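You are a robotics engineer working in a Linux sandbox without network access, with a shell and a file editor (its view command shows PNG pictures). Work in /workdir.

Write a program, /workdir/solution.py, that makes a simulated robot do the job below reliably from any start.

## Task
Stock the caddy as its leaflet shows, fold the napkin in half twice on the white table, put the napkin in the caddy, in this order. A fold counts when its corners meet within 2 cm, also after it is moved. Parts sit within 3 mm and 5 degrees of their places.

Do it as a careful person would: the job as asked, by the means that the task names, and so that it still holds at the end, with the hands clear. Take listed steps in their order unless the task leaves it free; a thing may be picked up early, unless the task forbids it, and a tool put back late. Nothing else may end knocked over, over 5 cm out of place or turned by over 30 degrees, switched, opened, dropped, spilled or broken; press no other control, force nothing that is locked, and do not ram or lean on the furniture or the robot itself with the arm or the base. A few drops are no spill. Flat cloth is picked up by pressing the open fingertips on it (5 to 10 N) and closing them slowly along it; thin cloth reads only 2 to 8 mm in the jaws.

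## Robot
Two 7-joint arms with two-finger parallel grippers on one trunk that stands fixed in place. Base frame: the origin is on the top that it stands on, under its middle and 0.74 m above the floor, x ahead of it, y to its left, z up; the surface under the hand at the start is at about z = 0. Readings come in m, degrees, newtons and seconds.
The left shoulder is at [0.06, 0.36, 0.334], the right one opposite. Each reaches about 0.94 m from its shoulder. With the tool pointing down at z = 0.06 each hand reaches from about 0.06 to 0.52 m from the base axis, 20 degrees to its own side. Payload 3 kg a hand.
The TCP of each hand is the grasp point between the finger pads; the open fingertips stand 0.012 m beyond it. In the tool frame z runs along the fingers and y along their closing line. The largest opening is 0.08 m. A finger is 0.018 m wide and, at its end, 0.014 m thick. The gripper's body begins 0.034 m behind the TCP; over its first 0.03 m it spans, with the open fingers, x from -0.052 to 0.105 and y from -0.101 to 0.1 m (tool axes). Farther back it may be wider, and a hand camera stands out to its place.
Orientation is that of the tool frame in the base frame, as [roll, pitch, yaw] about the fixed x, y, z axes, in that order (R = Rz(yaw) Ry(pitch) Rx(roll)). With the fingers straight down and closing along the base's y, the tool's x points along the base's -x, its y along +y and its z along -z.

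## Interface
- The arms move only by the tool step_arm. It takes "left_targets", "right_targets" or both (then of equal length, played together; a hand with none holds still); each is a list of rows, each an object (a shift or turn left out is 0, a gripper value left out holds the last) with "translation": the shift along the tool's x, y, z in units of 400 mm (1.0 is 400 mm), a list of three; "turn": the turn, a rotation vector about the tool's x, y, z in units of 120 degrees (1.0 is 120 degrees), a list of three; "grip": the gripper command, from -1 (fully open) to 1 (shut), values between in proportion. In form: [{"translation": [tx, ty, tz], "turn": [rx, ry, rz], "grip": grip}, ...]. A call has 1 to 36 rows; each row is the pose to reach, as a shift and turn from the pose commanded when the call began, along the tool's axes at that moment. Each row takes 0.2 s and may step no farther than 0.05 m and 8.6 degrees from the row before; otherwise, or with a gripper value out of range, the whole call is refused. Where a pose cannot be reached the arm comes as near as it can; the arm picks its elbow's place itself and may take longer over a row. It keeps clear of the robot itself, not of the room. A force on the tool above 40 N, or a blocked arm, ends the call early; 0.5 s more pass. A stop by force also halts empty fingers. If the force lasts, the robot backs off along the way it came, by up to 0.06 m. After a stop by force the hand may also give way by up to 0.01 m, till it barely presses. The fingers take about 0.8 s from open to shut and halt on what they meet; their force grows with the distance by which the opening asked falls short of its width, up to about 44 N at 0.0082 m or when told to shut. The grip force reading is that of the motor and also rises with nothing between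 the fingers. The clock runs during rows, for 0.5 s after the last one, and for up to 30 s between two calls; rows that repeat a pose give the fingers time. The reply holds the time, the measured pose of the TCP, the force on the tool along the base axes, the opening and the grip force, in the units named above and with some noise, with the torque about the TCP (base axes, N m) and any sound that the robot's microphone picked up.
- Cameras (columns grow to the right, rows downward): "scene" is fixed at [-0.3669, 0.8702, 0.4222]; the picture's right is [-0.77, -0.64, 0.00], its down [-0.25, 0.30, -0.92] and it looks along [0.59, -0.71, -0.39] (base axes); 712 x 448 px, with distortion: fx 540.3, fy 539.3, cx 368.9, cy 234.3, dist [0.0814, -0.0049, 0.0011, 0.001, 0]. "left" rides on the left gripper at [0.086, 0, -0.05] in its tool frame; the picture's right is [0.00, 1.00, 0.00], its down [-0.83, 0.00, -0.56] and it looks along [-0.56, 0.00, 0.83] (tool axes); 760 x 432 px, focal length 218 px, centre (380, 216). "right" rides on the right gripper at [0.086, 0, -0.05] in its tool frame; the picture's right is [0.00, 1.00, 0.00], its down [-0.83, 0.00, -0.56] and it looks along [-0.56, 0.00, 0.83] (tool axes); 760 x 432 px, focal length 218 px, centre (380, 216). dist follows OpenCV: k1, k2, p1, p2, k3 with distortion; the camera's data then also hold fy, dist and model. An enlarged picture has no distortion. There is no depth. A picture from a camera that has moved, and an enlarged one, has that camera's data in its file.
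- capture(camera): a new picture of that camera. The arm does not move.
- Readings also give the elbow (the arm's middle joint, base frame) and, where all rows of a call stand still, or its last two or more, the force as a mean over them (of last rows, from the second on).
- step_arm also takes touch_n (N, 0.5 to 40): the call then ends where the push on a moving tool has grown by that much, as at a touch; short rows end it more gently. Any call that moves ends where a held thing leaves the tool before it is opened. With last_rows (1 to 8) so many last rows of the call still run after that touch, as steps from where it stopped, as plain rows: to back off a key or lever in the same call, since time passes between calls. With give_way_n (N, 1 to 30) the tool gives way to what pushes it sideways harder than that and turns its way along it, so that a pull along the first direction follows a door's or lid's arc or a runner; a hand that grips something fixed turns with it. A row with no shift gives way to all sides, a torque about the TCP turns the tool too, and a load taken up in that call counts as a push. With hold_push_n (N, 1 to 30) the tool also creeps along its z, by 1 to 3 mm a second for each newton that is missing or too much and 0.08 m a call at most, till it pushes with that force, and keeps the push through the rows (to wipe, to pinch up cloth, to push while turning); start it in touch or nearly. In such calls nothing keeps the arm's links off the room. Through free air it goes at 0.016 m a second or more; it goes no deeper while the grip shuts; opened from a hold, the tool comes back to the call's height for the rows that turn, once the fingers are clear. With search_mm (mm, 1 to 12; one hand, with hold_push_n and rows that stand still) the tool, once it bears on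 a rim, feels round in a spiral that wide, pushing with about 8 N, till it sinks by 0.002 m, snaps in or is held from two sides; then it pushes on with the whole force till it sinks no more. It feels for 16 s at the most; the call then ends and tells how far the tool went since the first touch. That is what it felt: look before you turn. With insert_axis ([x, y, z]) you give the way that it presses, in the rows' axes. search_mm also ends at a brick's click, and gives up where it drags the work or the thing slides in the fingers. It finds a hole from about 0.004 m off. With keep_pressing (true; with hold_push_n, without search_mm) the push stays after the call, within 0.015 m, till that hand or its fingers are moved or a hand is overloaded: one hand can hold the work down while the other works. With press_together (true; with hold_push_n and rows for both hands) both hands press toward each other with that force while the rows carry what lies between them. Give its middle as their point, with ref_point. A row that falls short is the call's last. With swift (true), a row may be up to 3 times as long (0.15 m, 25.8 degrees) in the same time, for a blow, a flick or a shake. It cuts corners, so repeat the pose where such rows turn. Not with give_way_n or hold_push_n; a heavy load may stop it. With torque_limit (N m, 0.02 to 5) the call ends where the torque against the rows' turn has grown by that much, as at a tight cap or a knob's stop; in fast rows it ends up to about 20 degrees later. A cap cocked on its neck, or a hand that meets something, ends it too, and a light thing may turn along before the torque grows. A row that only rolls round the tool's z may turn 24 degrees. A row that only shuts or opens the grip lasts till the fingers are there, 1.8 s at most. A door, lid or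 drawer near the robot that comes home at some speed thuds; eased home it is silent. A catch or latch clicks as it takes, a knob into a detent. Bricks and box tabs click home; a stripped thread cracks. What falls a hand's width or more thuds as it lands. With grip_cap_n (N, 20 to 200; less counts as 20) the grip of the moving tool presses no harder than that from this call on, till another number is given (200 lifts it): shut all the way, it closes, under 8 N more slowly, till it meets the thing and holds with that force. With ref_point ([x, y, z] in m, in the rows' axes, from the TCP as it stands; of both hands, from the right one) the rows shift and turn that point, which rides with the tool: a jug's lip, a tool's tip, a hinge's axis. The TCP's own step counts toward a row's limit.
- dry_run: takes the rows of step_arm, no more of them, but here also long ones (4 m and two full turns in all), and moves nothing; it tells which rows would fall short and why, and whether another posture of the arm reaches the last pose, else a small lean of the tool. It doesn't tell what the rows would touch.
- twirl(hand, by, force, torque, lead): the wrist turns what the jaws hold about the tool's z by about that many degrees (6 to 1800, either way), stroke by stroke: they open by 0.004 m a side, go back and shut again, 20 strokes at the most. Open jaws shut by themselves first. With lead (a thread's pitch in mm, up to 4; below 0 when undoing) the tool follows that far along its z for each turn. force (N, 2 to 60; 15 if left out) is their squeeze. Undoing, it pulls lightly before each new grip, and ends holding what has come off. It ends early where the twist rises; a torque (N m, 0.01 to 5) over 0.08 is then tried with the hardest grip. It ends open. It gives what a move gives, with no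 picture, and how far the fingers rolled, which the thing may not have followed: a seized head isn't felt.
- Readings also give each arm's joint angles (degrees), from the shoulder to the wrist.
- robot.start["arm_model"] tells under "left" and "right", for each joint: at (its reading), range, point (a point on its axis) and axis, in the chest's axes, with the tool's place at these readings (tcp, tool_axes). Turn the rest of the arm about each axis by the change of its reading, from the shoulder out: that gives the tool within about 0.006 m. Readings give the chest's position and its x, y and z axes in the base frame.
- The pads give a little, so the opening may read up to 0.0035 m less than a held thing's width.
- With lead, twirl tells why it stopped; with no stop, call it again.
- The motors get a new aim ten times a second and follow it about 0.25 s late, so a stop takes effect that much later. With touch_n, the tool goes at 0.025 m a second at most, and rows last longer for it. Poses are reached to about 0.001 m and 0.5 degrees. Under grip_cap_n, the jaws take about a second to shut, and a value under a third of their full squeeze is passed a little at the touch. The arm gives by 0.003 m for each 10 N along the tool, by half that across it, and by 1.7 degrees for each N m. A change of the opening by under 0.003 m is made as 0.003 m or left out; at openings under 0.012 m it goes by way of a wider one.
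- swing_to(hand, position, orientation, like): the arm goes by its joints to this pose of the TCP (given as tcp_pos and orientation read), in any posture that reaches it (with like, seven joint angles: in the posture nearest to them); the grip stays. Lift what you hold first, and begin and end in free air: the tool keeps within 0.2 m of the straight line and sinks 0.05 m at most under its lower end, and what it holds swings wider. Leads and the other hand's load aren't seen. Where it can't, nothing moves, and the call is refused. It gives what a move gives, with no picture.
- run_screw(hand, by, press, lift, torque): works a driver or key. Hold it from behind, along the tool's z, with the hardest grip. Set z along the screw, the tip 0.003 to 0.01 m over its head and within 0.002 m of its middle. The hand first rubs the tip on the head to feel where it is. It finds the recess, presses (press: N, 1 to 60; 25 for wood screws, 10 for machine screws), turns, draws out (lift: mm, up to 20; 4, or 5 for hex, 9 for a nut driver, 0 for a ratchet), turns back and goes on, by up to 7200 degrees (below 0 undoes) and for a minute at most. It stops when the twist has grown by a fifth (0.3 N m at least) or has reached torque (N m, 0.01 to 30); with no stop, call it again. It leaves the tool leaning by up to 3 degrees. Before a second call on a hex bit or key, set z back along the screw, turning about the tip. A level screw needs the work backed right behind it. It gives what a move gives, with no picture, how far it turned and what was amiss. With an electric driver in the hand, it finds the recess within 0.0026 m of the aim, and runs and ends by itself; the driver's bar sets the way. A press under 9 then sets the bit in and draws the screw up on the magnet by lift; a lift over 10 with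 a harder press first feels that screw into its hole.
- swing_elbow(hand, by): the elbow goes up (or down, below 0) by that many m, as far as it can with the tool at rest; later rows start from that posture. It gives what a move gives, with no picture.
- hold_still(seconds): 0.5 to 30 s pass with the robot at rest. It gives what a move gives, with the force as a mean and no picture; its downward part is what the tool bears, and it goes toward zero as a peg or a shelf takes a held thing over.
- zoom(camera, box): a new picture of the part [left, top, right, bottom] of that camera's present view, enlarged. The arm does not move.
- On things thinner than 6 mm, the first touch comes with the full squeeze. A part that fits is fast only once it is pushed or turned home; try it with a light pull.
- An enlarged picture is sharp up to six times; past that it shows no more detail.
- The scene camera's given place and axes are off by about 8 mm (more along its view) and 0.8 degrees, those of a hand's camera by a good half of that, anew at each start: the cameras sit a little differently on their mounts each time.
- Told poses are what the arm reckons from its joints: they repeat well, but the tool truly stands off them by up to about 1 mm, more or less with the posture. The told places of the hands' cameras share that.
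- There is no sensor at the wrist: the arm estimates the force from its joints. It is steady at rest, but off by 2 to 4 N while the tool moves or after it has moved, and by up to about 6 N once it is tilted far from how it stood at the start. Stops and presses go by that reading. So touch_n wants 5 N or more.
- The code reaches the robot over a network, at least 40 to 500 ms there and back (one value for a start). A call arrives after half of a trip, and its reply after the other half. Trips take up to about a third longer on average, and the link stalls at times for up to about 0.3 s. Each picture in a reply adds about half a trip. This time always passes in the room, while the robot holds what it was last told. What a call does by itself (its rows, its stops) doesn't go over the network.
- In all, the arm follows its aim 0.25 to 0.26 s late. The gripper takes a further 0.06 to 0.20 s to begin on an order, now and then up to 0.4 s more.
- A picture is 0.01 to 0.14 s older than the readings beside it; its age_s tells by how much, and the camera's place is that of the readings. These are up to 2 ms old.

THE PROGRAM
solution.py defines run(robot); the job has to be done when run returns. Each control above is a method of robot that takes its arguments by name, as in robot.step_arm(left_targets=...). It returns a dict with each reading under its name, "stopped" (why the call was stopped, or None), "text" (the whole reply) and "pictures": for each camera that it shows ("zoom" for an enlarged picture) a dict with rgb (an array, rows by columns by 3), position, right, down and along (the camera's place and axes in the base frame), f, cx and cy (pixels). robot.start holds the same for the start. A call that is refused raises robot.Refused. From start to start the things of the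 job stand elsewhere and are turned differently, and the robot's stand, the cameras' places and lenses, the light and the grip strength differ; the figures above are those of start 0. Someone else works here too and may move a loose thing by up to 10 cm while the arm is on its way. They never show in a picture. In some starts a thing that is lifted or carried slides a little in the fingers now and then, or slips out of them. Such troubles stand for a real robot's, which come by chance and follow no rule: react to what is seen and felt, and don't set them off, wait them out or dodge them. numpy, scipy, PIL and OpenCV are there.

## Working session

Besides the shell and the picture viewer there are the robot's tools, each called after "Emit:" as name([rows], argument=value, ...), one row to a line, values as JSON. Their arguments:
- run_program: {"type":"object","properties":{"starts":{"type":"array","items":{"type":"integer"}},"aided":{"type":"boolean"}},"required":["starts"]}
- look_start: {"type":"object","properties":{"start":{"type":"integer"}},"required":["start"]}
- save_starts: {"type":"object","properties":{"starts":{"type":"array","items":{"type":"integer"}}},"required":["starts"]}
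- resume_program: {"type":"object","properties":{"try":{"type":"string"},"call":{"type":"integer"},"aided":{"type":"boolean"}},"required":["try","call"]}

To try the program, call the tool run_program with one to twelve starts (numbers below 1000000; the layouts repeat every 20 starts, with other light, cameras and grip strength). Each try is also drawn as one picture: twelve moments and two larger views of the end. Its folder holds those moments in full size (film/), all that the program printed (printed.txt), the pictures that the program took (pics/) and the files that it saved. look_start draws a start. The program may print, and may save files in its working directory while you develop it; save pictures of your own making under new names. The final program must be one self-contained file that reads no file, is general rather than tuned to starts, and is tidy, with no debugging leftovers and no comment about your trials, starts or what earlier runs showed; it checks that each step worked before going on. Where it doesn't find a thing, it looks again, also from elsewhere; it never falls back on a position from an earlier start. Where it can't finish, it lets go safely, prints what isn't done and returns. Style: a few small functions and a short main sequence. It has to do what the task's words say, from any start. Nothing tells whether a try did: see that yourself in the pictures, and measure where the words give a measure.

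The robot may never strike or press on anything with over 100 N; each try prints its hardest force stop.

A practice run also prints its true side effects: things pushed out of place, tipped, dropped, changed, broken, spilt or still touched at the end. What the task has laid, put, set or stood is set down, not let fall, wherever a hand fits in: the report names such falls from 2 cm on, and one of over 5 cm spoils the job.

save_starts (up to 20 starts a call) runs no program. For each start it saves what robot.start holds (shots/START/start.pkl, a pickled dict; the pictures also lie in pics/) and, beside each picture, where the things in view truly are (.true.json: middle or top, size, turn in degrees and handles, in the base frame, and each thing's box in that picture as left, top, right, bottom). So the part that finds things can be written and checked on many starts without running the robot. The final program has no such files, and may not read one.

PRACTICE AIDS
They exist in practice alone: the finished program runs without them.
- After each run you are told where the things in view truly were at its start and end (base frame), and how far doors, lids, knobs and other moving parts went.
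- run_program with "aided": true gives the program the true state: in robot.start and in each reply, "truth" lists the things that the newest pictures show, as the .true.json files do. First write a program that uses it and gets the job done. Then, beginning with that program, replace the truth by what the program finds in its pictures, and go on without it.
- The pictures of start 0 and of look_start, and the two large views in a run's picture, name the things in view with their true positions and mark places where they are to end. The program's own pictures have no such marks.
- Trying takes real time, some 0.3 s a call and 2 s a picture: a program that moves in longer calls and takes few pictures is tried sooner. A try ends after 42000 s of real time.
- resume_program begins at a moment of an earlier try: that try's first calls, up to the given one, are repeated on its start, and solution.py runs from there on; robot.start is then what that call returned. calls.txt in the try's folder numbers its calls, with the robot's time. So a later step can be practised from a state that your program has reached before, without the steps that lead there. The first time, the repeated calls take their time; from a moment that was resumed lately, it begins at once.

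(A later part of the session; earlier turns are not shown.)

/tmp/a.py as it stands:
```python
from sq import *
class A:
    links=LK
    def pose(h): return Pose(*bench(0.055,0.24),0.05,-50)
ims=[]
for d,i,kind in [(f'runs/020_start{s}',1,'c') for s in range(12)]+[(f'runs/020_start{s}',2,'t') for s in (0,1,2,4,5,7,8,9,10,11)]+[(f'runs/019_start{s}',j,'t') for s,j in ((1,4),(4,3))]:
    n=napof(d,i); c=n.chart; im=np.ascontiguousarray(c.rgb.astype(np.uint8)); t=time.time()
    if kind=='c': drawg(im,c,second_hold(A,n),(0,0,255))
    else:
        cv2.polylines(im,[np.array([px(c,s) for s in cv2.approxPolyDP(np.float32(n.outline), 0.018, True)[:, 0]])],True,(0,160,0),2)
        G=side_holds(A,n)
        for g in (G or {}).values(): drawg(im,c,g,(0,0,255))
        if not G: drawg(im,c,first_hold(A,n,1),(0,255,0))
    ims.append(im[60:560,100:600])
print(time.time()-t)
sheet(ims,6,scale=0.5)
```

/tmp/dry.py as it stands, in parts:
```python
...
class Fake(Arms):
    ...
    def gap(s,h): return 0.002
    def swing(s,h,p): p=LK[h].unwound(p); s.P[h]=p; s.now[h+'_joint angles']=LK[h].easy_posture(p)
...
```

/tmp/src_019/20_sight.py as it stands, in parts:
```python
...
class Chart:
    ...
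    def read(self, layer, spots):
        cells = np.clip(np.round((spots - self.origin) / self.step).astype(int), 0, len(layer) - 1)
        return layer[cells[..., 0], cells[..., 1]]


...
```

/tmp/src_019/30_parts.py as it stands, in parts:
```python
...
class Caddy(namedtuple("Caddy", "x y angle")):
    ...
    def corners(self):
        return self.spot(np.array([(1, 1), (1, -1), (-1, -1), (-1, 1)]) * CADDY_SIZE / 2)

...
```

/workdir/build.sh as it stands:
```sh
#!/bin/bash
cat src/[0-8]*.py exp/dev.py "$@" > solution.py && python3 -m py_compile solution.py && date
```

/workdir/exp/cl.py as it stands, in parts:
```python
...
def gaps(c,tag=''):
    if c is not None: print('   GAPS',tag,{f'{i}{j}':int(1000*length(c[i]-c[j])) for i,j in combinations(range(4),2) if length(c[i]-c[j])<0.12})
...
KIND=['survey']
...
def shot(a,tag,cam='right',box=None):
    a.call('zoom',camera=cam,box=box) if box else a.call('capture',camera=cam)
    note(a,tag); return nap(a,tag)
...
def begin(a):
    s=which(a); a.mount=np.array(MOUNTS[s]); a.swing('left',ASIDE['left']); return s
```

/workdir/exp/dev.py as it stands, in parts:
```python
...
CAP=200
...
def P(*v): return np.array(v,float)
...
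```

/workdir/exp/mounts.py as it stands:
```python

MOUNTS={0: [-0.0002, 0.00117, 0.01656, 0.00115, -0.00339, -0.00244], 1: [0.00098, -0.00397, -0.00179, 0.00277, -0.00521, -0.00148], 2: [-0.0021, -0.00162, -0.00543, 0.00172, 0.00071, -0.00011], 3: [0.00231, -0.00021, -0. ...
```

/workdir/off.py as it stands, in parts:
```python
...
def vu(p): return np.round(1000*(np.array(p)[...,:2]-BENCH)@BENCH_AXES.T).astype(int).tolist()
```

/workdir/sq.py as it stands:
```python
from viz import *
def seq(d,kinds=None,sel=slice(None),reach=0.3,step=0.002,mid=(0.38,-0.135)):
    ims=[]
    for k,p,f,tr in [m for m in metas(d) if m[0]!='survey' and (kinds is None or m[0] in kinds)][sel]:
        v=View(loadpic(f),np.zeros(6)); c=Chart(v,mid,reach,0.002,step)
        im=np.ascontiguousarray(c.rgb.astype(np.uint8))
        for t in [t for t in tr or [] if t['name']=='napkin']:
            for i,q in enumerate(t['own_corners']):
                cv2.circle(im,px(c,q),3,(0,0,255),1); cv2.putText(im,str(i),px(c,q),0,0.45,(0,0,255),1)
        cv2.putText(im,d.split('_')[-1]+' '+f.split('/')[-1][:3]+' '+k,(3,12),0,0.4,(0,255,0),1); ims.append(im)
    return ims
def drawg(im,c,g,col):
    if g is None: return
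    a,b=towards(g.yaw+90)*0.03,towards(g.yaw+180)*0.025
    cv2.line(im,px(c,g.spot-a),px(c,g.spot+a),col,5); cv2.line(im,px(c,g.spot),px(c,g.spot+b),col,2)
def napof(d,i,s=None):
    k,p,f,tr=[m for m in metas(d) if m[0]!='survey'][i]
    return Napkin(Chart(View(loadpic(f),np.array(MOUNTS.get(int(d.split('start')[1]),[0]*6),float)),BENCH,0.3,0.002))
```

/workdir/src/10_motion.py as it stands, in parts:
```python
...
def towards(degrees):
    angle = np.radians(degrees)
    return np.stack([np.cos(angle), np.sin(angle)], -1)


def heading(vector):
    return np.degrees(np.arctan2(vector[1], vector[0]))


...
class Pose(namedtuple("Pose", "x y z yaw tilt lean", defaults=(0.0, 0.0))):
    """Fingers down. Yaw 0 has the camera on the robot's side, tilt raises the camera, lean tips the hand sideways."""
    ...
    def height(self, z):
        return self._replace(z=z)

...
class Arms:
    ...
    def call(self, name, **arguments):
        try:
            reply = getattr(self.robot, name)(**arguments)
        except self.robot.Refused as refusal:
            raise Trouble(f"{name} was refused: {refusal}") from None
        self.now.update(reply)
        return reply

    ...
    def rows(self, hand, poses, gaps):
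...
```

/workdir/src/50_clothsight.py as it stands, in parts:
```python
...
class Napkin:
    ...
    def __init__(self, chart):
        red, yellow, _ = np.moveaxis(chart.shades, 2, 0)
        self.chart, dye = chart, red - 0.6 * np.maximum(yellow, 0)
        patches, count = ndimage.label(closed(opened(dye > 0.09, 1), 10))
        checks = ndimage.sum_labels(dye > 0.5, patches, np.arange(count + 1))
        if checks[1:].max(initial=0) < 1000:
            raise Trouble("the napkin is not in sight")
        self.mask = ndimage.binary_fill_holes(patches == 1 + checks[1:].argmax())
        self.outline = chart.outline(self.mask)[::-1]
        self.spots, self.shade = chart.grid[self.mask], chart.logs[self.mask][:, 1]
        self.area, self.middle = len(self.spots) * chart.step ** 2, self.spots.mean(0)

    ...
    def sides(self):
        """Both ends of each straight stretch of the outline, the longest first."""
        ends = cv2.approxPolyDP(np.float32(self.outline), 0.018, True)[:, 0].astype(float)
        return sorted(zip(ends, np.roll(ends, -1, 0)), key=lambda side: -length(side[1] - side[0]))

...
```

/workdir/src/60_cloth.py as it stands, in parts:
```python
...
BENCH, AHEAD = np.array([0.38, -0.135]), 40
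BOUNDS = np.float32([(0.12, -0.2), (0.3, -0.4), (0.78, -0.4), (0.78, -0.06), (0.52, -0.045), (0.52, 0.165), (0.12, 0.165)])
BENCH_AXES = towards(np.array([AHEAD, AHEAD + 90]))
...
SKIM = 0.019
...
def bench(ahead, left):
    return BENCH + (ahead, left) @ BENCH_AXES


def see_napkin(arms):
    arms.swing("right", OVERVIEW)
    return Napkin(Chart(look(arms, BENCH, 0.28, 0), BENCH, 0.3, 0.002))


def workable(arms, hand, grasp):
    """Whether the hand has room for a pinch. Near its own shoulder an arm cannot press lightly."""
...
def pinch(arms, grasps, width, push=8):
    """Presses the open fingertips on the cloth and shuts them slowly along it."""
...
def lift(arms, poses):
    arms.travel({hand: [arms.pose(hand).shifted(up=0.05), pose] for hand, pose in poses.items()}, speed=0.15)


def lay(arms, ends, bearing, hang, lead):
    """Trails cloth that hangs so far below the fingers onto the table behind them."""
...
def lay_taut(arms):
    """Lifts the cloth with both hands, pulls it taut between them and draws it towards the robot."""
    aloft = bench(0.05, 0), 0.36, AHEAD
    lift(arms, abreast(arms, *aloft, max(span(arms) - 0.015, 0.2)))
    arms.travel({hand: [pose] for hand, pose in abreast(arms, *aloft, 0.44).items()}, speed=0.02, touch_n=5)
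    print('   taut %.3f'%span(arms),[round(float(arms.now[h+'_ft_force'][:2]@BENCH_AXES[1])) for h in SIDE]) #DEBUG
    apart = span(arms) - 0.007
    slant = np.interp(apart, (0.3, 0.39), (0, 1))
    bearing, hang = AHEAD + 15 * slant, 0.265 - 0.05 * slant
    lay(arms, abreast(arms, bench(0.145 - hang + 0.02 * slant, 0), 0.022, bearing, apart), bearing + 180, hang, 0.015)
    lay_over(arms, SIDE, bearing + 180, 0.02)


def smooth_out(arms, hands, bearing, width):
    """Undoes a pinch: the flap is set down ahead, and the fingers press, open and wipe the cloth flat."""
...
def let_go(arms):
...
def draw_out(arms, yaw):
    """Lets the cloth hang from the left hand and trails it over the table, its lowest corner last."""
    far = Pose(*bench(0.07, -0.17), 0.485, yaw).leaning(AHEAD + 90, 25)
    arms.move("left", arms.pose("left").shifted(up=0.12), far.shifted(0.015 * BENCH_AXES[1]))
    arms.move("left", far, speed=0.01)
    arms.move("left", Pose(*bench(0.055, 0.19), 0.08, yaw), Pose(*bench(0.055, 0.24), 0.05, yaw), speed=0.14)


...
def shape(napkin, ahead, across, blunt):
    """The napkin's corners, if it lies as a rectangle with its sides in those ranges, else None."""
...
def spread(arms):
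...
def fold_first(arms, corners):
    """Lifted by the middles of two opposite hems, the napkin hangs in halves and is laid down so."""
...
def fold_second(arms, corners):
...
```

```bash
cd /workdir && cat src/30_parts.py src/35_partsight.py src/40_stock.py
```

```text
# ---------------------------------------------------------------- the caddy and its parts

CADDY_SIZE, CADDY_TOP = np.array([0.304, 0.24]), 0.022
TRAY_SIZE, TRAY_MIDDLE, TRAY_FLOOR = np.array([0.228, 0.228]), np.array([-0.029, 0.0]), 0.006
HOLES = np.array([(0.12, 0.0864), (0.12, 0.0288), (0.12, -0.0288), (0.12, -0.0864)])

# A mark is what a thing is known by: level circles at a height above its foot, and the shade at their centre.
Mark = namedtuple("Mark", "height radii shade")
HOLE_MARKS = [Mark(0.016, (radius, radius + 0.0016), None) for radius in (0.0182, 0.0182, 0.0202, 0.0232)]
WHITE, GREY, BLACK = (0, 0, -0.4), (0.22, 0.5, -1.6), (0.15, 0.15, -2.2)
RED, AMBER, YELLOW = (1.08, 0.7, -1.8), (0.61, 1.45, -1.8), (0.29, 1.6, -0.9)

# In the leaflet's order. The seat is the height of the foot once the part is in its place.
Part = namedtuple("Part", "name radius height grip_height grip_width hole seat mark")
PARTS = [
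    Part("salt shaker", 0.0175, 0.068, 0.046, 0.035, 0, TRAY_FLOOR, Mark(0.068, (0.0115, 0.0132), WHITE)),
    Part("pepper shaker", 0.0175, 0.068, 0.046, 0.035, 1, TRAY_FLOOR, Mark(0.068, (0.0115, 0.0132), GREY)),
    Part("sauce bottle", 0.0195, 0.115, 0.106, 0.017, 2, TRAY_FLOOR, Mark(0.115, (0.007, 0.0085), RED)),
    Part("honey pot", 0.0225, 0.05, 0.048, 0.045, 3, TRAY_FLOOR, Mark(0.05, (0.0185, 0.0227), AMBER)),
    Part("honey pot lid", 0.0225, 0.029, 0.028, 0.016, 3, 0.05, Mark(0.01, (0.0227,), YELLOW)),
    Part("salt cap", 0.017, 0.015, 0.016, 0.034, 0, 0.064, Mark(0.0135, (0.017,), WHITE)),
    Part("pepper cap", 0.017, 0.015, 0.016, 0.034, 1, 0.064, Mark(0.0135, (0.017,), WHITE)),
    Part("sauce cap", 0.012, 0.018, 0.016, 0.024, 2, 0.106, Mark(0.018, (0.0115,), BLACK)),
]


class Caddy(namedtuple("Caddy", "x y angle")):
    """Its own first axis points from the tray to the row of holes."""

    @property
    def axes(self):
        return towards(np.array([self.angle, self.angle + 90]))

    @property
    def corners(self):
        return self.spot(np.array([(1, 1), (1, -1), (-1, -1), (-1, 1)]) * CADDY_SIZE / 2)

    def spot(self, own=(0.0, 0.0)):
        return self[:2] + np.asarray(own) @ self.axes

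    def beyond(self, spots, size=CADDY_SIZE, middle=(0.0, 0.0)):
        return (np.abs((spots - self.spot(middle)) @ self.axes.T) - size / 2).max(-1)

    def seat(self, part):
        return at(self.spot(HOLES[part.hole]), part.seat)

    def uppermost(self, hole, placed):
        """The mark and the foot of whatever shows on top at a hole."""
        stack = [(part.mark, self.seat(part)) for part in placed if part.hole == hole]
        return stack[-1] if stack else (HOLE_MARKS[hole], at(self.spot(HOLES[hole]), TRAY_FLOOR))


def ring_scores(chart, radii):
    """For each cell, how much of the circles round it shows as an edge; 1 is all of them."""
    slopes = np.gradient(chart.logs, axis=0) + 1j * np.gradient(chart.logs, axis=1)
    edges = (slopes ** 2).sum(-1)
    edges /= cv2.dilate(np.abs(edges), disc(2)) + 4e-4
    reach = int(max(radii) / chart.step) + 3
    around = np.arange(-reach, reach + 1)[:, None] + 1j * np.arange(-reach, reach + 1)
    weights = sum(np.exp(-(np.abs(around) - radius / chart.step) ** 2 / 0.8) for radius in radii)
    kernel = weights / weights.sum() * np.exp(2j * np.angle(around))
    return cv2.filter2D(edges.real, -1, kernel.real) + cv2.filter2D(edges.imag, -1, kernel.imag)


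def pinpoint(view, mark, foot, reach):
    """The exact foot of a thing that stands within reach of the given one, and how clearly it shows."""
    chart = Chart(view, foot[:2], reach + max(mark.radii) + 0.003, foot[2] + mark.height, 0.0004)
    scores = ring_scores(chart, mark.radii) * (length(chart.grid - foot[:2]) < reach)
    peak = chart.grid[np.unravel_index(scores.argmax(), scores.shape)]
    weights = np.maximum(scores - 0.8 * scores.max(), 1e-9) * (length(chart.grid - peak) < 0.001)
    return at(np.average(chart.grid.reshape(-1, 2), 0, weights.ravel()), foot[2]), scores.max()


def search(views, mark, foot, reach, taken):
    """The rough foot of a thing that at least two views agree on, away from the spots already taken."""
    layers = []
    for view in views:
        chart = Chart(view, foot[:2], reach + 0.03, foot[2] + mark.height)
        likeness = np.exp(-length((cv2.blur(chart.shades, (7, 7)) - mark.shade) / (0.3, 0.6, 1.2)) ** 2)
        layers.append(cv2.dilate(ring_scores(chart, mark.radii) * likeness, disc(8)))
    scores = cv2.blur(np.sort(layers, 0)[-3:-1].mean(0), (7, 7)) * (length(chart.grid - foot[:2]) < reach)
    for other in taken:
        scores[length(chart.grid - other[:2]) < 0.026] = 0
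    print('     search %.2f'%scores.max(),end='') #DEBUG
    best = chart.grid[np.unravel_index(scores.argmax(), scores.shape)]
    print('/%.2f'%scores[length(chart.grid-best)>0.026].max(),end='') #DEBUG
    return at(best, foot[2]) if scores.max() > 0.15 else None


def rough_caddy(view):
    """The wooden rectangle of the right size, turned so that its holes lie on the side away from the robot."""
    chart = Chart(view, view.place[:2], 0.45, CADDY_TOP, 0.0015)
    wood = closed(opened((chart.shades[..., :2] > (0.15, 0.3)).all(-1), 2), 3)
    patches, count = ndimage.label(opened(ndimage.binary_fill_holes(wood), 18))
    for patch in range(1, count + 1):
        middle, size, angle = cv2.minAreaRect(np.float32(chart.outline(patches == patch)))
        if np.abs(sorted(size, reverse=True) - CADDY_SIZE).max() < 0.03:
            holes = cv2.dilate(ring_scores(chart, (0.0185, 0.0205, 0.0235)), disc(8))
            ways = [Caddy(*middle, wrapped(angle + 90 * (size[0] < size[1]) + turn)) for turn in (0, 180)]
            return max(ways, key=lambda caddy: chart.read(holes, caddy.spot(HOLES)).sum())
    return None


def align(views, marks, feet, mount):
    """Finds how the camera sits on its mount and where the things stand, so that all views agree."""
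    heights = feet[:, 2] + [mark.height for mark in marks]
    for reach in (0.015, 0.004):
        found = [[pinpoint(view, mark, foot, reach) for mark, foot in zip(marks, feet)] for view in views]
        pixels = [view.pixels(np.c_[[foot[:2] for foot, _ in row], heights]) for view, row in zip(views, found)]
        weights = np.clip(np.array([[score for _, score in row] for row in found]) / 0.2 - 1, 0.01, 1)[..., None]

        def misses(guess):
            spots = guess[6:].reshape(-1, 2)
            for view in views:
                view.remount(guess[:6])
            seen = np.array([view.spots(row, heights) for view, row in zip(views, pixels)])
            row_length = length(spots[0] - spots[3]) - length(HOLES[0] - HOLES[3])
            return np.r_[(weights * (seen - spots)).ravel(), row_length, 0.05 * guess[:6]]

        guess = least_squares(misses, np.r_[mount, feet[:, :2].ravel()], loss="soft_l1", f_scale=0.0003).x
        misses(guess)
        mount, feet = guess[:6], np.c_[guess[6:].reshape(-1, 2), feet[:, 2]]
    return mount, feet


def find_caddy(arms):
    for y in (-0.42, -0.2, -0.5):
        arms.move("right", Pose(0.46, y, 0.3, 0, 30))
        caddy = rough_caddy(View(arms.call("capture", camera="right")["pictures"]["right"], arms.mount))
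        if caddy:
            return caddy
    raise Trouble("the caddy is not in sight")


def survey(arms, placed, loose):
    """Turns the wrist above the caddy and gives the caddy's pose and the feet of the loose parts."""
    caddy = find_caddy(arms)
    spot, views = caddy.spot((0.015, 0)), []
    for height, reach, turns in ((0.21, 0.19, (120, 30, -60, -150)), (0.26, 0.3, (-110, -20, 70, 150))):
        for turn in turns:
            arms.move("right", Pose(*spot, height, arms.links["right"].middle_yaw(spot) + turn))
            views.append(look(arms, caddy.spot(), reach, CADDY_TOP))
        marks, feet = map(list, zip(*(caddy.uppermost(hole, placed) for hole in range(4))))
        for part in loose:
            foot = search(views, part.mark, at(caddy.spot(), TRAY_FLOOR), reach + 0.03, feet)
            if foot is None and part == PARTS[len(placed)]:
                foot = search(views, part.mark, caddy.seat(part), 0.012, [])
            if foot is None:
                break
            marks.append(part.mark)
            feet.append(foot if caddy.beyond(foot[:2]) < 0 else at(foot, 0))
        else:
            arms.mount, feet = align(views, marks, np.array(feet), arms.mount)
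            caddy = Caddy(*feet[:4, :2].mean(0), heading(feet[0] - feet[3]) - 90)
            return Caddy(*caddy.spot(-HOLES.mean(0)), caddy.angle), dict(zip(loose, feet[4:]))
    raise Trouble(f"the {part.name} is nowhere to be seen standing")


# ---------------------------------------------------------------- stocking

OVER_PARTS = 0.16


def hand_points(gap):
    """Points that fill the fingers, the gripper's body, its camera and the wrist, in the tool's axes."""
    boxes = [((-0.009, 0.009), (gap / 2, gap / 2 + 0.014), (-0.01, 0.012)),
             ((-0.01, 0.01), (gap / 2, gap / 2 + 0.03), (-0.034, -0.015)),
             ((-0.03, 0.03), (0, 0.101), (-0.1, -0.034)),
             ((-0.055, -0.03), (0, 0.016), (-0.08, -0.045)),
             ((0.075, 0.11), (0, 0.016), (-0.08, -0.045)),
             ((0.03, 0.11), (0, 0.016), (-0.1, -0.07)),
             ((-0.05, 0.05), (0, 0.05), (-0.28, -0.27))]
    half = np.array([point for box in boxes
                     for point in product(*(np.linspace(*span, int(np.ptp(span) / 0.012) + 2) for span in box))])
    return np.vstack([half, half * (1, -1, 1)])


def clearance(pose, hand, caddy, standing):
    """The hand's room from the caddy and the parts. On the outer side it has to keep close over the caddy."""
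    points = pose.place + pose.turn.apply(hand)
    spots, heights = points[:, :2], points[:, 2]
    frame = np.max([caddy.beyond(spots), -caddy.beyond(spots, TRAY_SIZE, TRAY_MIDDLE), heights - CADDY_TOP], 0)
    room = [frame.min(), spots[:, 1].min() - caddy.corners[:, 1].min() + 0.045]
    for part, foot in standing.items():
        away, over = length(spots - foot[:2]), heights - foot[2]
        room += [np.maximum(away - part.radius, over - 0.65 * part.height).min(),
                 np.maximum(away - max(part.mark.radii) - 0.002, over - part.height).min()]
    return min(room)


def carrying_route(part, pick, put, standing):
    """From the grasp to above the place, no higher than it takes to pass over what stands near the way."""
    way = np.linspace(pick.spot, put.spot, 20)
    level = max(pick.z + 0.06, put.z + 0.045)
    for other, foot in standing.items():
        near = length(way - foot[:2]).min() < other.radius + part.radius + 0.015
        level = max(level, foot[2] + other.height + (part.grip_height + 0.015 if near else 0.005))
    bend = pick.shifted(0.15 * (put.spot - pick.spot)) if pick.tilt else pick
    return [pick.shifted(up=0.025), bend.height(level), put.height(max(level, put.z + 0.075))]


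def plan_transfer(links, part, source, caddy, standing):
    """The roomiest and most upright way of holding the hand in which the arm can make the whole transfer."""
    hand = hand_points(part.grip_width + 0.014)
    options = []
    for tilt in (0, 5, 15, 25, 32):
        ends = [{yaw: links.unwound(Pose(*foot, yaw, tilt).shifted(up=part.grip_height)) for yaw in range(0, 360, 5)}
                for foot in (source, caddy.seat(part))]
        rooms = [{yaw: clearance(pose, hand, caddy, standing) for yaw, pose in end.items()} for end in ends]
        for yaw, spin in product(ends[0], range(-150, 181, 30)):
            pick, put = ends[0][yaw], ends[1][(yaw + spin) % 360]
            room = min(rooms[0][yaw], rooms[1][(yaw + spin) % 360], 0.01)
            strain = sum(abs(pose.yaw - heading(pose.spot - links.shoulder)) for pose in (pick, put))
            if room > 0:
                options.append((tilt + abs(spin) + strain / 20 - 3000 * room, pick, put))
    hopeless = set()
    for _, pick, put in sorted(options):
        if pick not in hopeless:
            route = [pick, *carrying_route(part, pick, put, standing), put]
            if links.follows(links.easy_posture(put), between([route[::-1]])[0], 2.5):
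                return pick, put
            hopeless.add(pick)
    raise Trouble(f"there is no safe way to move the {part.name}")


def sighted(arms, mark, foot):
    """How far off its expected place a thing under the hand stands."""
    found, score = pinpoint(look(arms, foot[:2], 0.045, foot[2] + mark.height), mark, foot, 0.025)
    print('     sighted',np.round(1000*(found-foot)[:2],1),'%.2f'%score) #DEBUG
    if score < 0.2 or length(found - foot) > 0.005:
        raise Trouble("something is not where it should stand")
    return (found - foot)[:2]


def holds(arms, part):
    return abs(arms.gap("right") - part.grip_width + 0.001) < 0.004


def take(arms, part, foot, pick, route):
    halfway = route[-1].shifted((pick.spot - route[-1].spot) / 2)
    arms.move("right", arms.pose("right").height(OVER_PARTS), halfway.height(OVER_PARTS), route[1],
              gap=part.grip_width + 0.014)
    pick = pick.shifted(sighted(arms, part.mark, foot))
    arms.settle("right", pick.height(foot[2] + part.height + 0.022))
    if arms.move("right", pick, speed=0.025, touch_n=8)["stopped"] and arms.pose("right").z > pick.z + 0.003:
        raise Trouble(f"the fingers met something beside the {part.name}")
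    arms.settle("right", pick)
    arms.grip(["right"], [0])
    if not holds(arms, part):
        raise Trouble(f"the {part.name} is not between the fingers")
    arms.move("right", *route[:2], route[2])


def lower_into_place(arms, part, put):
    """Lowers the part by touch. Where it meets a rim, it is lifted off and tried close by."""
    depth = (CADDY_TOP if part.seat == TRAY_FLOOR else TRAY_FLOOR + PARTS[part.hole].height) - part.seat
    ways = towards(put.yaw + np.array([0, 180, 90, 270, 45, 225, 135, 315]))
    for offset in [(0, 0), *(0.002 * ways[:4]), *(0.004 * ways)]:
        over = put.shifted(offset, depth + 0.01)
        arms.settle("right", arms.pose("right").height(over.z), over, speed=0.1)
        arms.move("right", put.shifted(offset, -0.005), speed=0.015, touch_n=6)
        print('     lowered',np.round(1000*np.array(offset),1),round(1000*(arms.pose('right').z-put.z),1)) #DEBUG
        if not holds(arms, part):
            raise Trouble(f"the {part.name} slipped out")
        if arms.pose("right").z < put.z + 0.55 * depth:
            return
    raise Trouble(f"the {part.name} does not go into its place")


def place(arms, part, caddy, placed, put):
    if not holds(arms, part):
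        raise Trouble(f"the {part.name} slipped out")
    offset = sighted(arms, *caddy.uppermost(part.hole, placed))
    lower_into_place(arms, part, put.shifted(offset))
    if part.name.endswith("cap"):
        reply = arms.grip(["right"], [0] * 8, hold_push_n=28, insert_axis=put.turn.inv().apply(-UP).tolist())
        if "snap" not in reply["text"] and arms.pose("right").z > put.z + 0.0005:
            raise Trouble(f"the {part.name} did not click")
    arms.grip(["right"], [part.grip_width + 0.012])
    arms.move("right", arms.pose("right").shifted(up=0.07))
    sighted(arms, part.mark, caddy.seat(part) + at(offset, 0))


def stock_caddy(arms):
    caddy, feet = survey(arms, [], PARTS)
    for count, part in enumerate(PARTS):
        placed, waiting = PARTS[:count], PARTS[count + 1:]
        in_hand = False
        for tries_left in range(3, -1, -1):
            print(part.name,arms.now['time_s']) #DEBUG
            try:
                if in_hand:
                    put = put.shifted(caddy.seat(part)[:2] - put.spot)
                    arms.move("right", put.height(arms.pose("right").z))
                else:
                    twin = min((other for other in feet if other.mark == part.mark and other not in placed),
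                               key=lambda other: length(feet[other] - caddy.seat(part)))
                    feet[part], feet[twin] = feet[twin], feet[part]
                    standing = {other: feet[other] for other in waiting}
                    standing |= {other: caddy.seat(other) for other in placed if other.hole != part.hole}
                    pick, put = plan_transfer(arms.links["right"], part, feet[part], caddy, standing)
                    take(arms, part, feet[part], pick, carrying_route(part, pick, put, standing))
                place(arms, part, caddy, placed, put)
                break
            except Trouble as trouble:
                print('TROUBLE',trouble) #DEBUG
                if not tries_left:
                    raise
                in_hand = holds(arms, part)
                arms.move("right", arms.pose("right").height(0.2))
                caddy, feet = survey(arms, placed, waiting if in_hand else [part, *waiting])
    return caddy
```

View /workdir/start0/pics/000_scene.png

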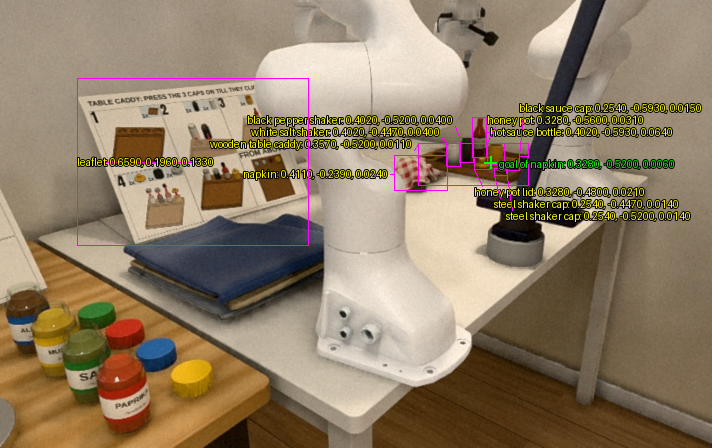

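```bash
cd /workdir && cat viz.py off.py | head -70; cat > /tmp/b.py <<'E'
from sq import *
n=napof('runs/020_start0',2)
o=n.outline
print(0.5*np.sum(o[:,0]*np.roll(o[:,1],-1)-o[:,1]*np.roll(o[:,0],-1)), n.area)
E
python3 - < /tmp/b.py
```

```text
from off import *
from PIL import Image
def px(c,s): return tuple(int(round(x)) for x in ((np.array(s)[:2]-c.origin)/c.step)[::-1])
def drawnap(n,label=''):
    c=n.chart; im=np.ascontiguousarray(c.rgb.astype(np.uint8))
    cv2.polylines(im,[np.array([px(c,s) for s in n.outline])],True,(0,160,0),1)
    for t in n.tips():
        cv2.line(im,px(c,t.spot),px(c,t.spot+0.03*towards(t.inward)),(0,0,255),2)
        cv2.putText(im,'%d'%t.angle,px(c,t.spot),0,0.45,(0,0,0),1)
    cv2.putText(im,label,(3,14),0,0.45,(0,0,255),1)
    return im
def sheet(ims,cols,out='view/m.jpg',scale=1):
    h=max(i.shape[0] for i in ims);w=max(i.shape[1] for i in ims)
    S=np.zeros((h*((len(ims)+cols-1)//cols),w*cols,3),np.uint8)
    for k,i in enumerate(ims): S[k//cols*h:k//cols*h+i.shape[0],k%cols*w:k%cols*w+i.shape[1]]=np.clip(i,0,255)
    if scale!=1: S=cv2.resize(S,None,fx=scale,fy=scale,interpolation=cv2.INTER_AREA)
    Image.fromarray(S).save(out,quality=88)
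import glob,pickle,json,sys,time
for f in sorted(glob.glob('src/[0-8]*.py')): exec(compile(open(f).read(),f,'exec'))
np.set_printoptions(precision=2,suppress=True,linewidth=200)
START=pickle.load(open('shots/0/start.pkl','rb'))
LK={h:Linkage(h,START) for h in SIDE}
def loadpic(f):
    from PIL import Image
    p={k:(np.array(v) if isinstance(v,list) else v) for k,v in json.load(open(f[:-4]+'.json')).items()}
    p['rgb']=np.array(Image.open(f).convert('RGB'));return p
def metas(d):
    fs={int(f.split('/')[-1].split('_')[0]):f for f in glob.glob(d+'/pics/*.png')}
    L=pickle.load(open(d+'/log.pkl','rb')); pics=[i+1 for i,l in enumerate(L) if l[0] in('zoom','capture')]
    fs=dict(zip(pics,[fs[k] for k in sorted(fs) if k][-len(pics):]))
    return [(kind,part,fs[n],tr) for n,kind,part,tr in pickle.load(open(d+'/meta.pkl','rb'))]
exec(open('exp/mounts.py').read())
def vu(p): return np.round(1000*(np.array(p)[...,:2]-BENCH)@BENCH_AXES.T).astype(int).tolist()
-0.06985300000000005 0.070363
```

```bash
cd /workdir && sed -i 's/self.outline = chart.outline(self.mask)\[::-1\]/self.outline = chart.outline(self.mask)/; s/np.float32(self.outline), 0.018, True/np.float32(self.outline), 0.025, True/' src/50_clothsight.py && sed -i 's/0.018, True/0.025, True/' /tmp/a.py && rm -f view/m.jpg && python3 - < /tmp/a.py
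```

```text
0.21979498863220215
```

View /workdir/view/m.jpg

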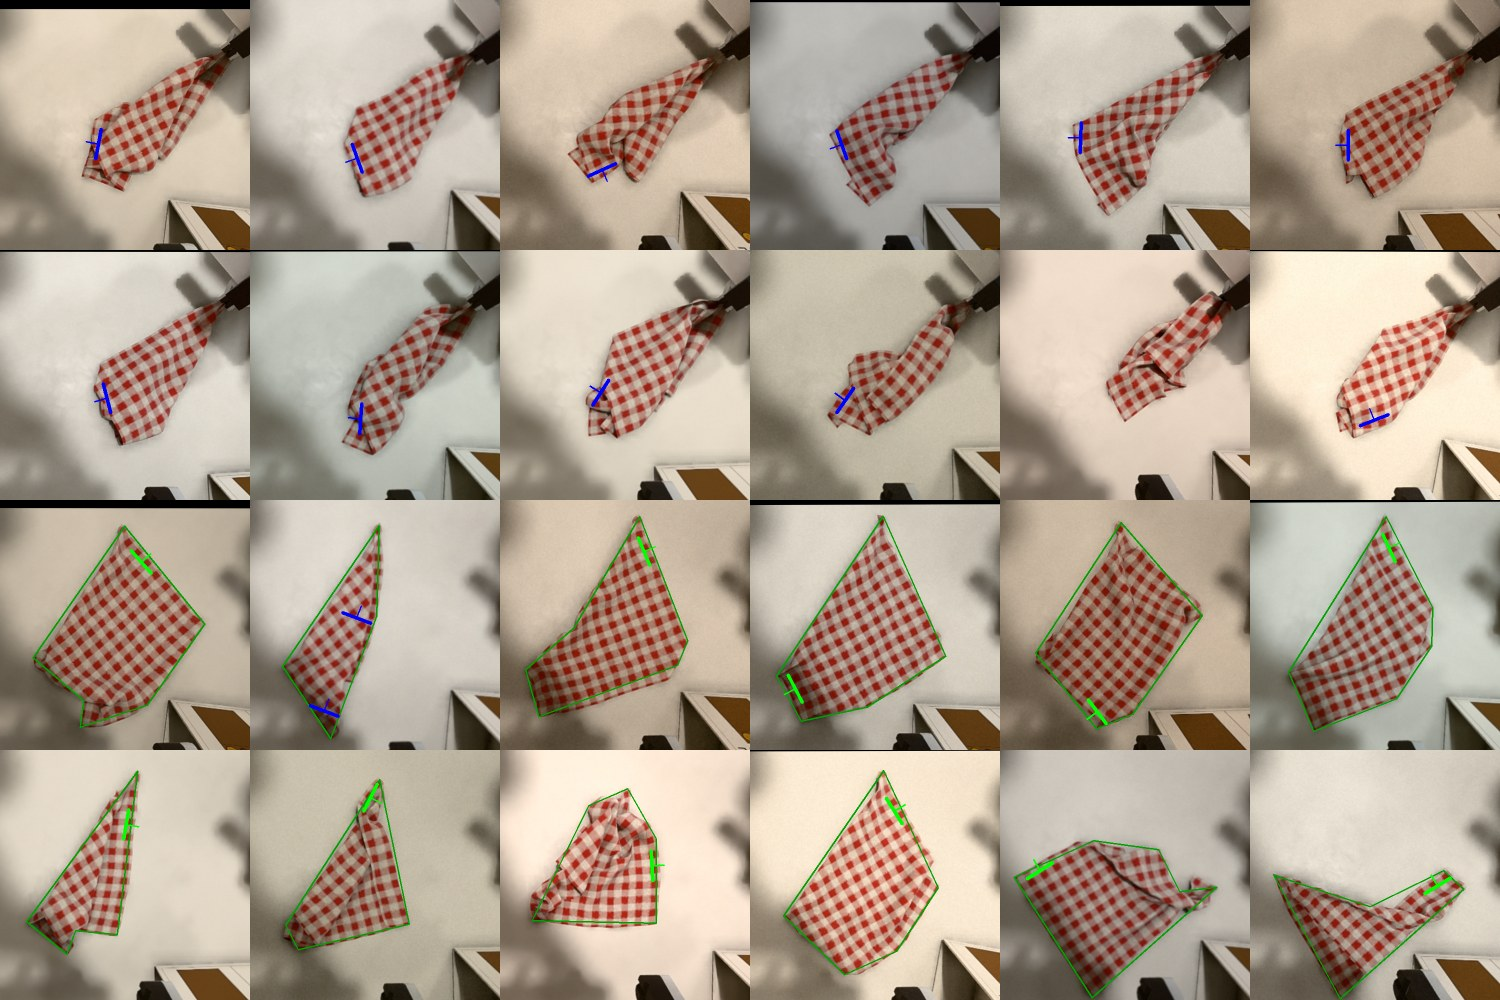

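```bash
cd /workdir && python3 - <<'E'
import json,glob,numpy as np
for s in range(20):
    for f in glob.glob(f'shots/{s}/pics/*scene.true.json'):
        T=json.load(open(f)); T=T if isinstance(T,list) else T.get('things',T)
        for t in T:
            if t['name']=='leaflet': print(s,{k:v for k,v in t.items() if k not in('name','box')})
E
```

```text
0 {'centre': [0.659, 0.196, 0.133], 'size': [0.42, 0.193, 0.265], 'yaw': -97.0, 'tilt': 0, 'foot_top_z': [0.0, 0.265]}
1 {'centre': [0.632, 0.268, 0.133], 'size': [0.42, 0.193, 0.265], 'yaw': -95.0, 'tilt': 0, 'foot_top_z': [0.0, 0.265]}
2 {'centre': [0.632, 0.228, 0.133], 'size': [0.42, 0.193, 0.265], 'yaw': -94.0, 'tilt': 0, 'foot_top_z': [0.0, 0.265]}
3 {'centre': [0.643, 0.222, 0.133], 'size': [0.42, 0.193, 0.265], 'yaw': -90.0, 'tilt': 0, 'foot_top_z': [0.0, 0.265]}
4 {'centre': [0.649, 0.197, 0.133], 'size': [0.42, 0.193, 0.265], 'yaw': -92.0, 'tilt': 0, 'foot_top_z': [0.0, 0.265]}
5 {'centre': [0.651, 0.173, 0.133], 'size': [0.42, 0.193, 0.265], 'yaw': -89.0, 'tilt': 0, 'foot_top_z': [0.0, 0.265]}
6 {'centre': [0.67, 0.295, 0.133], 'size': [0.42, 0.193, 0.265], 'yaw': -87.0, 'tilt': 0, 'foot_top_z': [0.0, 0.265]}
7 {'centre': [0.639, 0.263, 0.133], 'size': [0.42, 0.193, 0.265], 'yaw': -93.0, 'tilt': 0, 'foot_top_z': [0.0, 0.265]}
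8 {'centre': [0.66, 0.186, 0.133], 'size': [0.42, 0.193, 0.265], 'yaw': -88.0, 'tilt': 0, 'foot_top_z': [0.0, 0.265]}
9 {'centre': [0.626, 0.28, 0.133], 'size': [0.42, 0.193, 0.265], 'yaw': -89.0, 'tilt': 0, 'foot_top_z': [0.0, 0.265]}
11 {'centre': [0.65, 0.236, 0.133], 'size': [0.42, 0.193, 0.265], 'yaw': -101.0, 'tilt': 0, 'foot_top_z': [0.0, 0.265]}
12 {'centre': [0.625, 0.179, 0.133], 'size': [0.42, 0.193, 0.265], 'yaw': -93.0, 'tilt': 0, 'foot_top_z': [0.0, 0.265]}
13 {'centre': [0.671, 0.192, 0.133], 'size': [0.42, 0.193, 0.265], 'yaw': -86.0, 'tilt': 0, 'foot_top_z': [0.0, 0.265]}
14 {'centre': [0.644, 0.239, 0.133], 'size': [0.42, 0.193, 0.265], 'yaw': -94.0, 'tilt': 0, 'foot_top_z': [0.0, 0.265]}
15 {'centre': [0.673, 0.241, 0.133], 'size': [0.42, 0.193, 0.265], 'yaw': -88.0, 'tilt': 0, 'foot_top_z': [0.0, 0.265]}
16 {'centre': [0.643, 0.296, 0.133], 'size': [0.42, 0.193, 0.265], 'yaw': -94.0, 'tilt': 0, 'foot_top_z': [0.0, 0.265]}
17 {'centre': [0.675, 0.244, 0.133], 'size': [0.42, 0.193, 0.265], 'yaw': -88.0, 'tilt': 0, 'foot_top_z': [0.0, 0.265]}
18 {'centre': [0.641, 0.237, 0.133], 'size': [0.42, 0.193, 0.265], 'yaw': -93.0, 'tilt': 0, 'foot_top_z': [0.0, 0.265]}
19 {'centre': [0.654, 0.254, 0.133], 'size': [0.42, 0.193, 0.265], 'yaw': -98.0, 'tilt': 0, 'foot_top_z': [0.0, 0.265]}
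```

```bash
cd /workdir && python3 - <<'E'
import re
p='src/60_cloth.py'; s=open(p).read()
s=s.replace("(0.52, -0.045), (0.52, 0.165)","(0.54, -0.045), (0.54, 0.165)")
s=s.replace("AHEAD + 15 * slant, 0.265 - 0.05 * slant","AHEAD + 18 * slant, 0.265 - 0.04 * slant")
s=s.replace("bench(0.145 - hang + 0.02 * slant, 0)","bench(0.145 - hang, -0.01)")
s=s.replace("np.interp(apart, (0.3, 0.39), (0, 1))","np.interp(apart, (0.29, 0.36), (0, 1))")
open(p,'w').write(s)
E
cat > exp/e18.py <<'E'
def carry(a,q,w,rid):
    b=heading(q[1]-q[0]); spot=q[:2].mean(0)+(rid+w/2)*towards(b+90)
    g=Pose(*spot,0,b); print('   ok',workable(a,'right',g))
    pinch(a,{'right':g},w); shot(a,'pinch3')
    hang=max(0.16-rid-w,0.08)
    lift(a,{'right':a.pose('right').height(hang+0.05)})
    lay(a,{'right':Pose(*bench(0.075,-0.07),SKIM+0.015,AHEAD)},AHEAD-90,hang,0.02)
    smooth_out(a,['right'],AHEAD-90,w)
def main(a):
    global CAP,GIVE_UP,W1,W2,INSET,OFF
    s=begin(a)
    GIVE_UP=a.now['time_s']+125; CAP=290
    W1=(0.05,0.08)[s//2%2]; INSET=0.014; W2=0.08; OFF=(0,0.025,0.045)[s%3]
    print('PARAM',W1,OFF)
    KIND[0]='spread'; q=spread(a); print('   FLAT',vu(corners(a)),vu(q))
    fold_first(a,q); let_go(a); KIND[0]='fold1'; n=see_napkin(a); gaps(corners(a),'1')
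    q=shape(n,(0.13,0.2),(0.29,0.35),0.04)
    fold_second(a,q); let_go(a); KIND[0]='fold2'; n=see_napkin(a); gaps(corners(a),'2')
    q=shape(n,(0.12,0.21),(0.12,0.21),0.04)
    carry(a,q,*((0.05,0.02),(0.08,0.02),(0.065,0.012))[s//4]); let_go(a); KIND[0]='carry'; n=see_napkin(a); gaps(corners(a),'3')
    q=shape(n,(0.12,0.21),(0.12,0.21),0.04)
E
cat dry.py; rm -f view/m.jpg && python3 - < /tmp/a.py
```

```text
from off import *
import off
class Fake(Arms):
    def __init__(s): s.links=LK; s.now={}; s.P={}
    def pose(s,h): return s.P[h]
    def gap(s,h): return 0.002
    def swing(s,h,p): p=LK[h].unwound(p); s.P[h]=p; s.now[h+'_joint angles']=LK[h].easy_posture(p)
    def travel(s,routes,speed=0.2,gap=None,**o):
        lines=[[s.P[h],*map(LK[h].unwound,r)] for h,r in routes.items()]
        T=dict(zip(routes,between(lines,speed)))
        if 'touch_n' in o and len(T)==2:
            k=1+sum(length(l.spot-r.spot)<s.taut for l,r in zip(T['left'],T['right'])); T={h:t[:k] for h,t in T.items()}
        for h,t in T.items():
            q=s.now[h+'_joint angles']; ok=LK[h].follows(q,t); m=99;e=-9
            for p in t:
                q=LK[h].solve(q,p); lo,hi=LK[h].model['range'].T; m=min(m,*(q-lo),*(hi-q)); e=max(e,SIDE[h]*(LK[h].forward(q)[3][3][1]-LK[h].shoulder[1]))
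            s.now[h+'_joint angles']=q; s.P[h]=t[-1]; print(f"{h[0]}{'' if ok else '!!'}{m:.0f}/{e*100:.0f}",end=' ')
        return {'stopped':None}
if __name__=='__main__':
 for off.CONE_YAW in(-50,-140):
  for y0,y1 in((-200,85),(-110,-5)):
    a=Fake(); a.swing('left',Pose(*bench(.05,-.07),0.014,y0)); draw_out(a); print('|',end='')
    a.swing('right',Pose(*bench(.04,-.08),0.014,y1)); a.taut=0.42; lay_taut(a,0.17,-0.07,0.03); print('|',end='')
    a.swing('right',Pose(*bench(.08,-.02),0.014,-5)); a.taut=0.31; lay_taut(a,-0.15,0.165,-0.015); print()
0.0047855377197265625
```

```bash
cd /workdir && python3 - <<'E'
s=open('dry.py').read()
s=s[:s.index("if __name__")].replace("    def gap(s,h)","    def call(s,*a,**k): pass\n    def rows(s,*a,**k): pass\n    def gap(s,h)").replace("s.now={}","s.now={'left_ft_force':np.zeros(3),'right_ft_force':np.zeros(3)}")
open('dry.py','w').write(s)
E
cat > /tmp/b.py <<'E'
from dry import *
for y1 in (-170,-100,-60,0,40,85,130):
  for taut in (0.3,0.38):
    a=Fake(); a.swing('left',Pose(0.47,-0.15,0.014,-140)); draw_out(a,-50); print('|',end='')
    g=Pose(*bench(.04,-.08),0.014,y1); a.swing('right',g); a.taut=taut; print(y1,workable(a,'right',g),end=' '); lay_taut(a); print(np.round(a.P['left'][:4],2),np.round(a.P['right'][:4],2))
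a=Fake(); a.swing('left',Pose(0.4,0.02,0.014,-65)); a.swing('right',Pose(0.52,-0.23,0.014,-65)); a.taut=0.29; lay_taut(a); print(np.round(a.P['left'][:4],2),np.round(a.P['right'][:4],2))
E
python3 - < /tmp/b.py | tr -d '\n' | sed 's/\]l/]\nl/g; s/\] *r/]\nr/g' | cut -c1-220
```

```text
l58/-14 l68/-15 l10/-7 |-170 True l8/5 r27/0 l37/5 r34/0    taut 0.315 [0, 0]
l24/5 r12/-1 [  0.19  -0.1    0.02 -42.64] [  0.41  -0.32   0.02 197.36]
l58/-14 l68/-15 l10/-7 |-170 True l8/5 r27/0 l31/8 r30/0    taut 0.385 [0, 0]
l12/10 r4/-1 [  0.16  -0.09   0.02 -29.32] [  0.49  -0.29   0.02 210.68]
l58/-14 l68/-15 l10/-7 |-100 False l8/5 r!!-6/0 l37/5 r4/0    taut 0.315 [0, 0]
l24/5 r4/-1 [  0.19  -0.1    0.02 -42.64] [  0.41  -0.32   0.02 -92.64]
l58/-14 l68/-15 l10/-7 |-100 False l8/5 r!!-6/0 l31/8 r4/0    taut 0.385 [0, 0]
l12/10 r9/-1 [  0.16  -0.09   0.02 -29.32] [  0.49  -0.29   0.02 -79.32]
l58/-14 l68/-15 l10/-7 |-60 True l8/5 r27/0 l37/5 r44/0    taut 0.315 [0, 0]
l24/5 r13/-1 [  0.19  -0.1    0.02 -42.64] [  0.41  -0.32   0.02 -52.64]
l58/-14 l68/-15 l10/-7 |-60 True l8/5 r27/0 l31/8 r44/0    taut 0.385 [0, 0]
l12/10 r26/-1 [  0.16  -0.09   0.02 -29.32] [  0.49  -0.29   0.02 -39.32]
l58/-14 l68/-15 l10/-7 |0 True l8/5 r27/0 l37/5 r45/0    taut 0.315 [0, 0]
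l24/5 r13/-1 [  0.19  -0.1    0.02 -42.64] [ 0.41 -0.32  0.02  7.36]
l58/-14 l68/-15 l10/-7 |0 True l8/5 r27/0 l31/8 r45/0    taut 0.385 [0, 0]
l12/10 r26/-1 [  0.16  -0.09   0.02 -29.32] [ 0.49 -0.29  0.02 20.68]
l58/-14 l68/-15 l10/-7 |40 True l8/5 r27/0 l37/5 r45/0    taut 0.315 [0, 0]
l24/5 r13/-1 [  0.19  -0.1    0.02 -42.64] [ 0.41 -0.32  0.02 47.36]
l58/-14 l68/-15 l10/-7 |40 True l8/5 r27/0 l31/8 r45/0    taut 0.385 [0, 0]
l12/10 r26/-1 [  0.16  -0.09   0.02 -29.32] [ 0.49 -0.29  0.02 60.68]
l58/-14 l68/-15 l10/-7 |85 True l8/5 r27/0 l37/5 r45/0    taut 0.315 [0, 0]
l24/5 r13/-1 [  0.19  -0.1    0.02 -42.64] [ 0.41 -0.32  0.02 92.36]
l58/-14 l68/-15 l10/-7 |85 True l8/5 r27/0 l31/8 r45/0    taut 0.385 [0, 0]
l12/10 r26/-1 [  0.16  -0.09   0.02 -29.32] [  0.49  -0.29   0.02 105.68]
l58/-14 l68/-15 l10/-7 |130 True l8/5 r27/0 l37/5 r45/0    taut 0.315 [0, 0]
l24/5 r13/-1 [  0.19  -0.1    0.02 -42.64] [  0.41  -0.32   0.02 137.36]
l58/-14 l68/-15 l10/-7 |130 True l8/5 r27/0 l31/8 r45/0    taut 0.385 [0, 0]
l12/10 r26/-1 [  0.16  -0.09   0.02 -29.32] [  0.49  -0.29   0.02 150.68]
l31/1 r32/-0 l38/2 r44/-0    taut 0.293 [0, 0]
l28/2 r9/-1 [  0.2   -0.11   0.02 -50.64] [  0.39  -0.33   0.02 -50.64]
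```

```bash
cd /workdir && python3 - <<'E'
p='src/60_cloth.py'; s=open(p).read()
s=s.replace("bench(0.145 - hang, -0.01)","bench(0.15 - hang, 0)")
s=s.replace("Pose(*bench(0.055, 0.24), 0.05, yaw)","Pose(*bench(0.055, 0.24), 0.05, yaw - 20)")
open(p,'w').write(s)
E
./build.sh exp/mounts.py exp/cl.py exp/e18.py
```

```text
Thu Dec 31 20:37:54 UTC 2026
```

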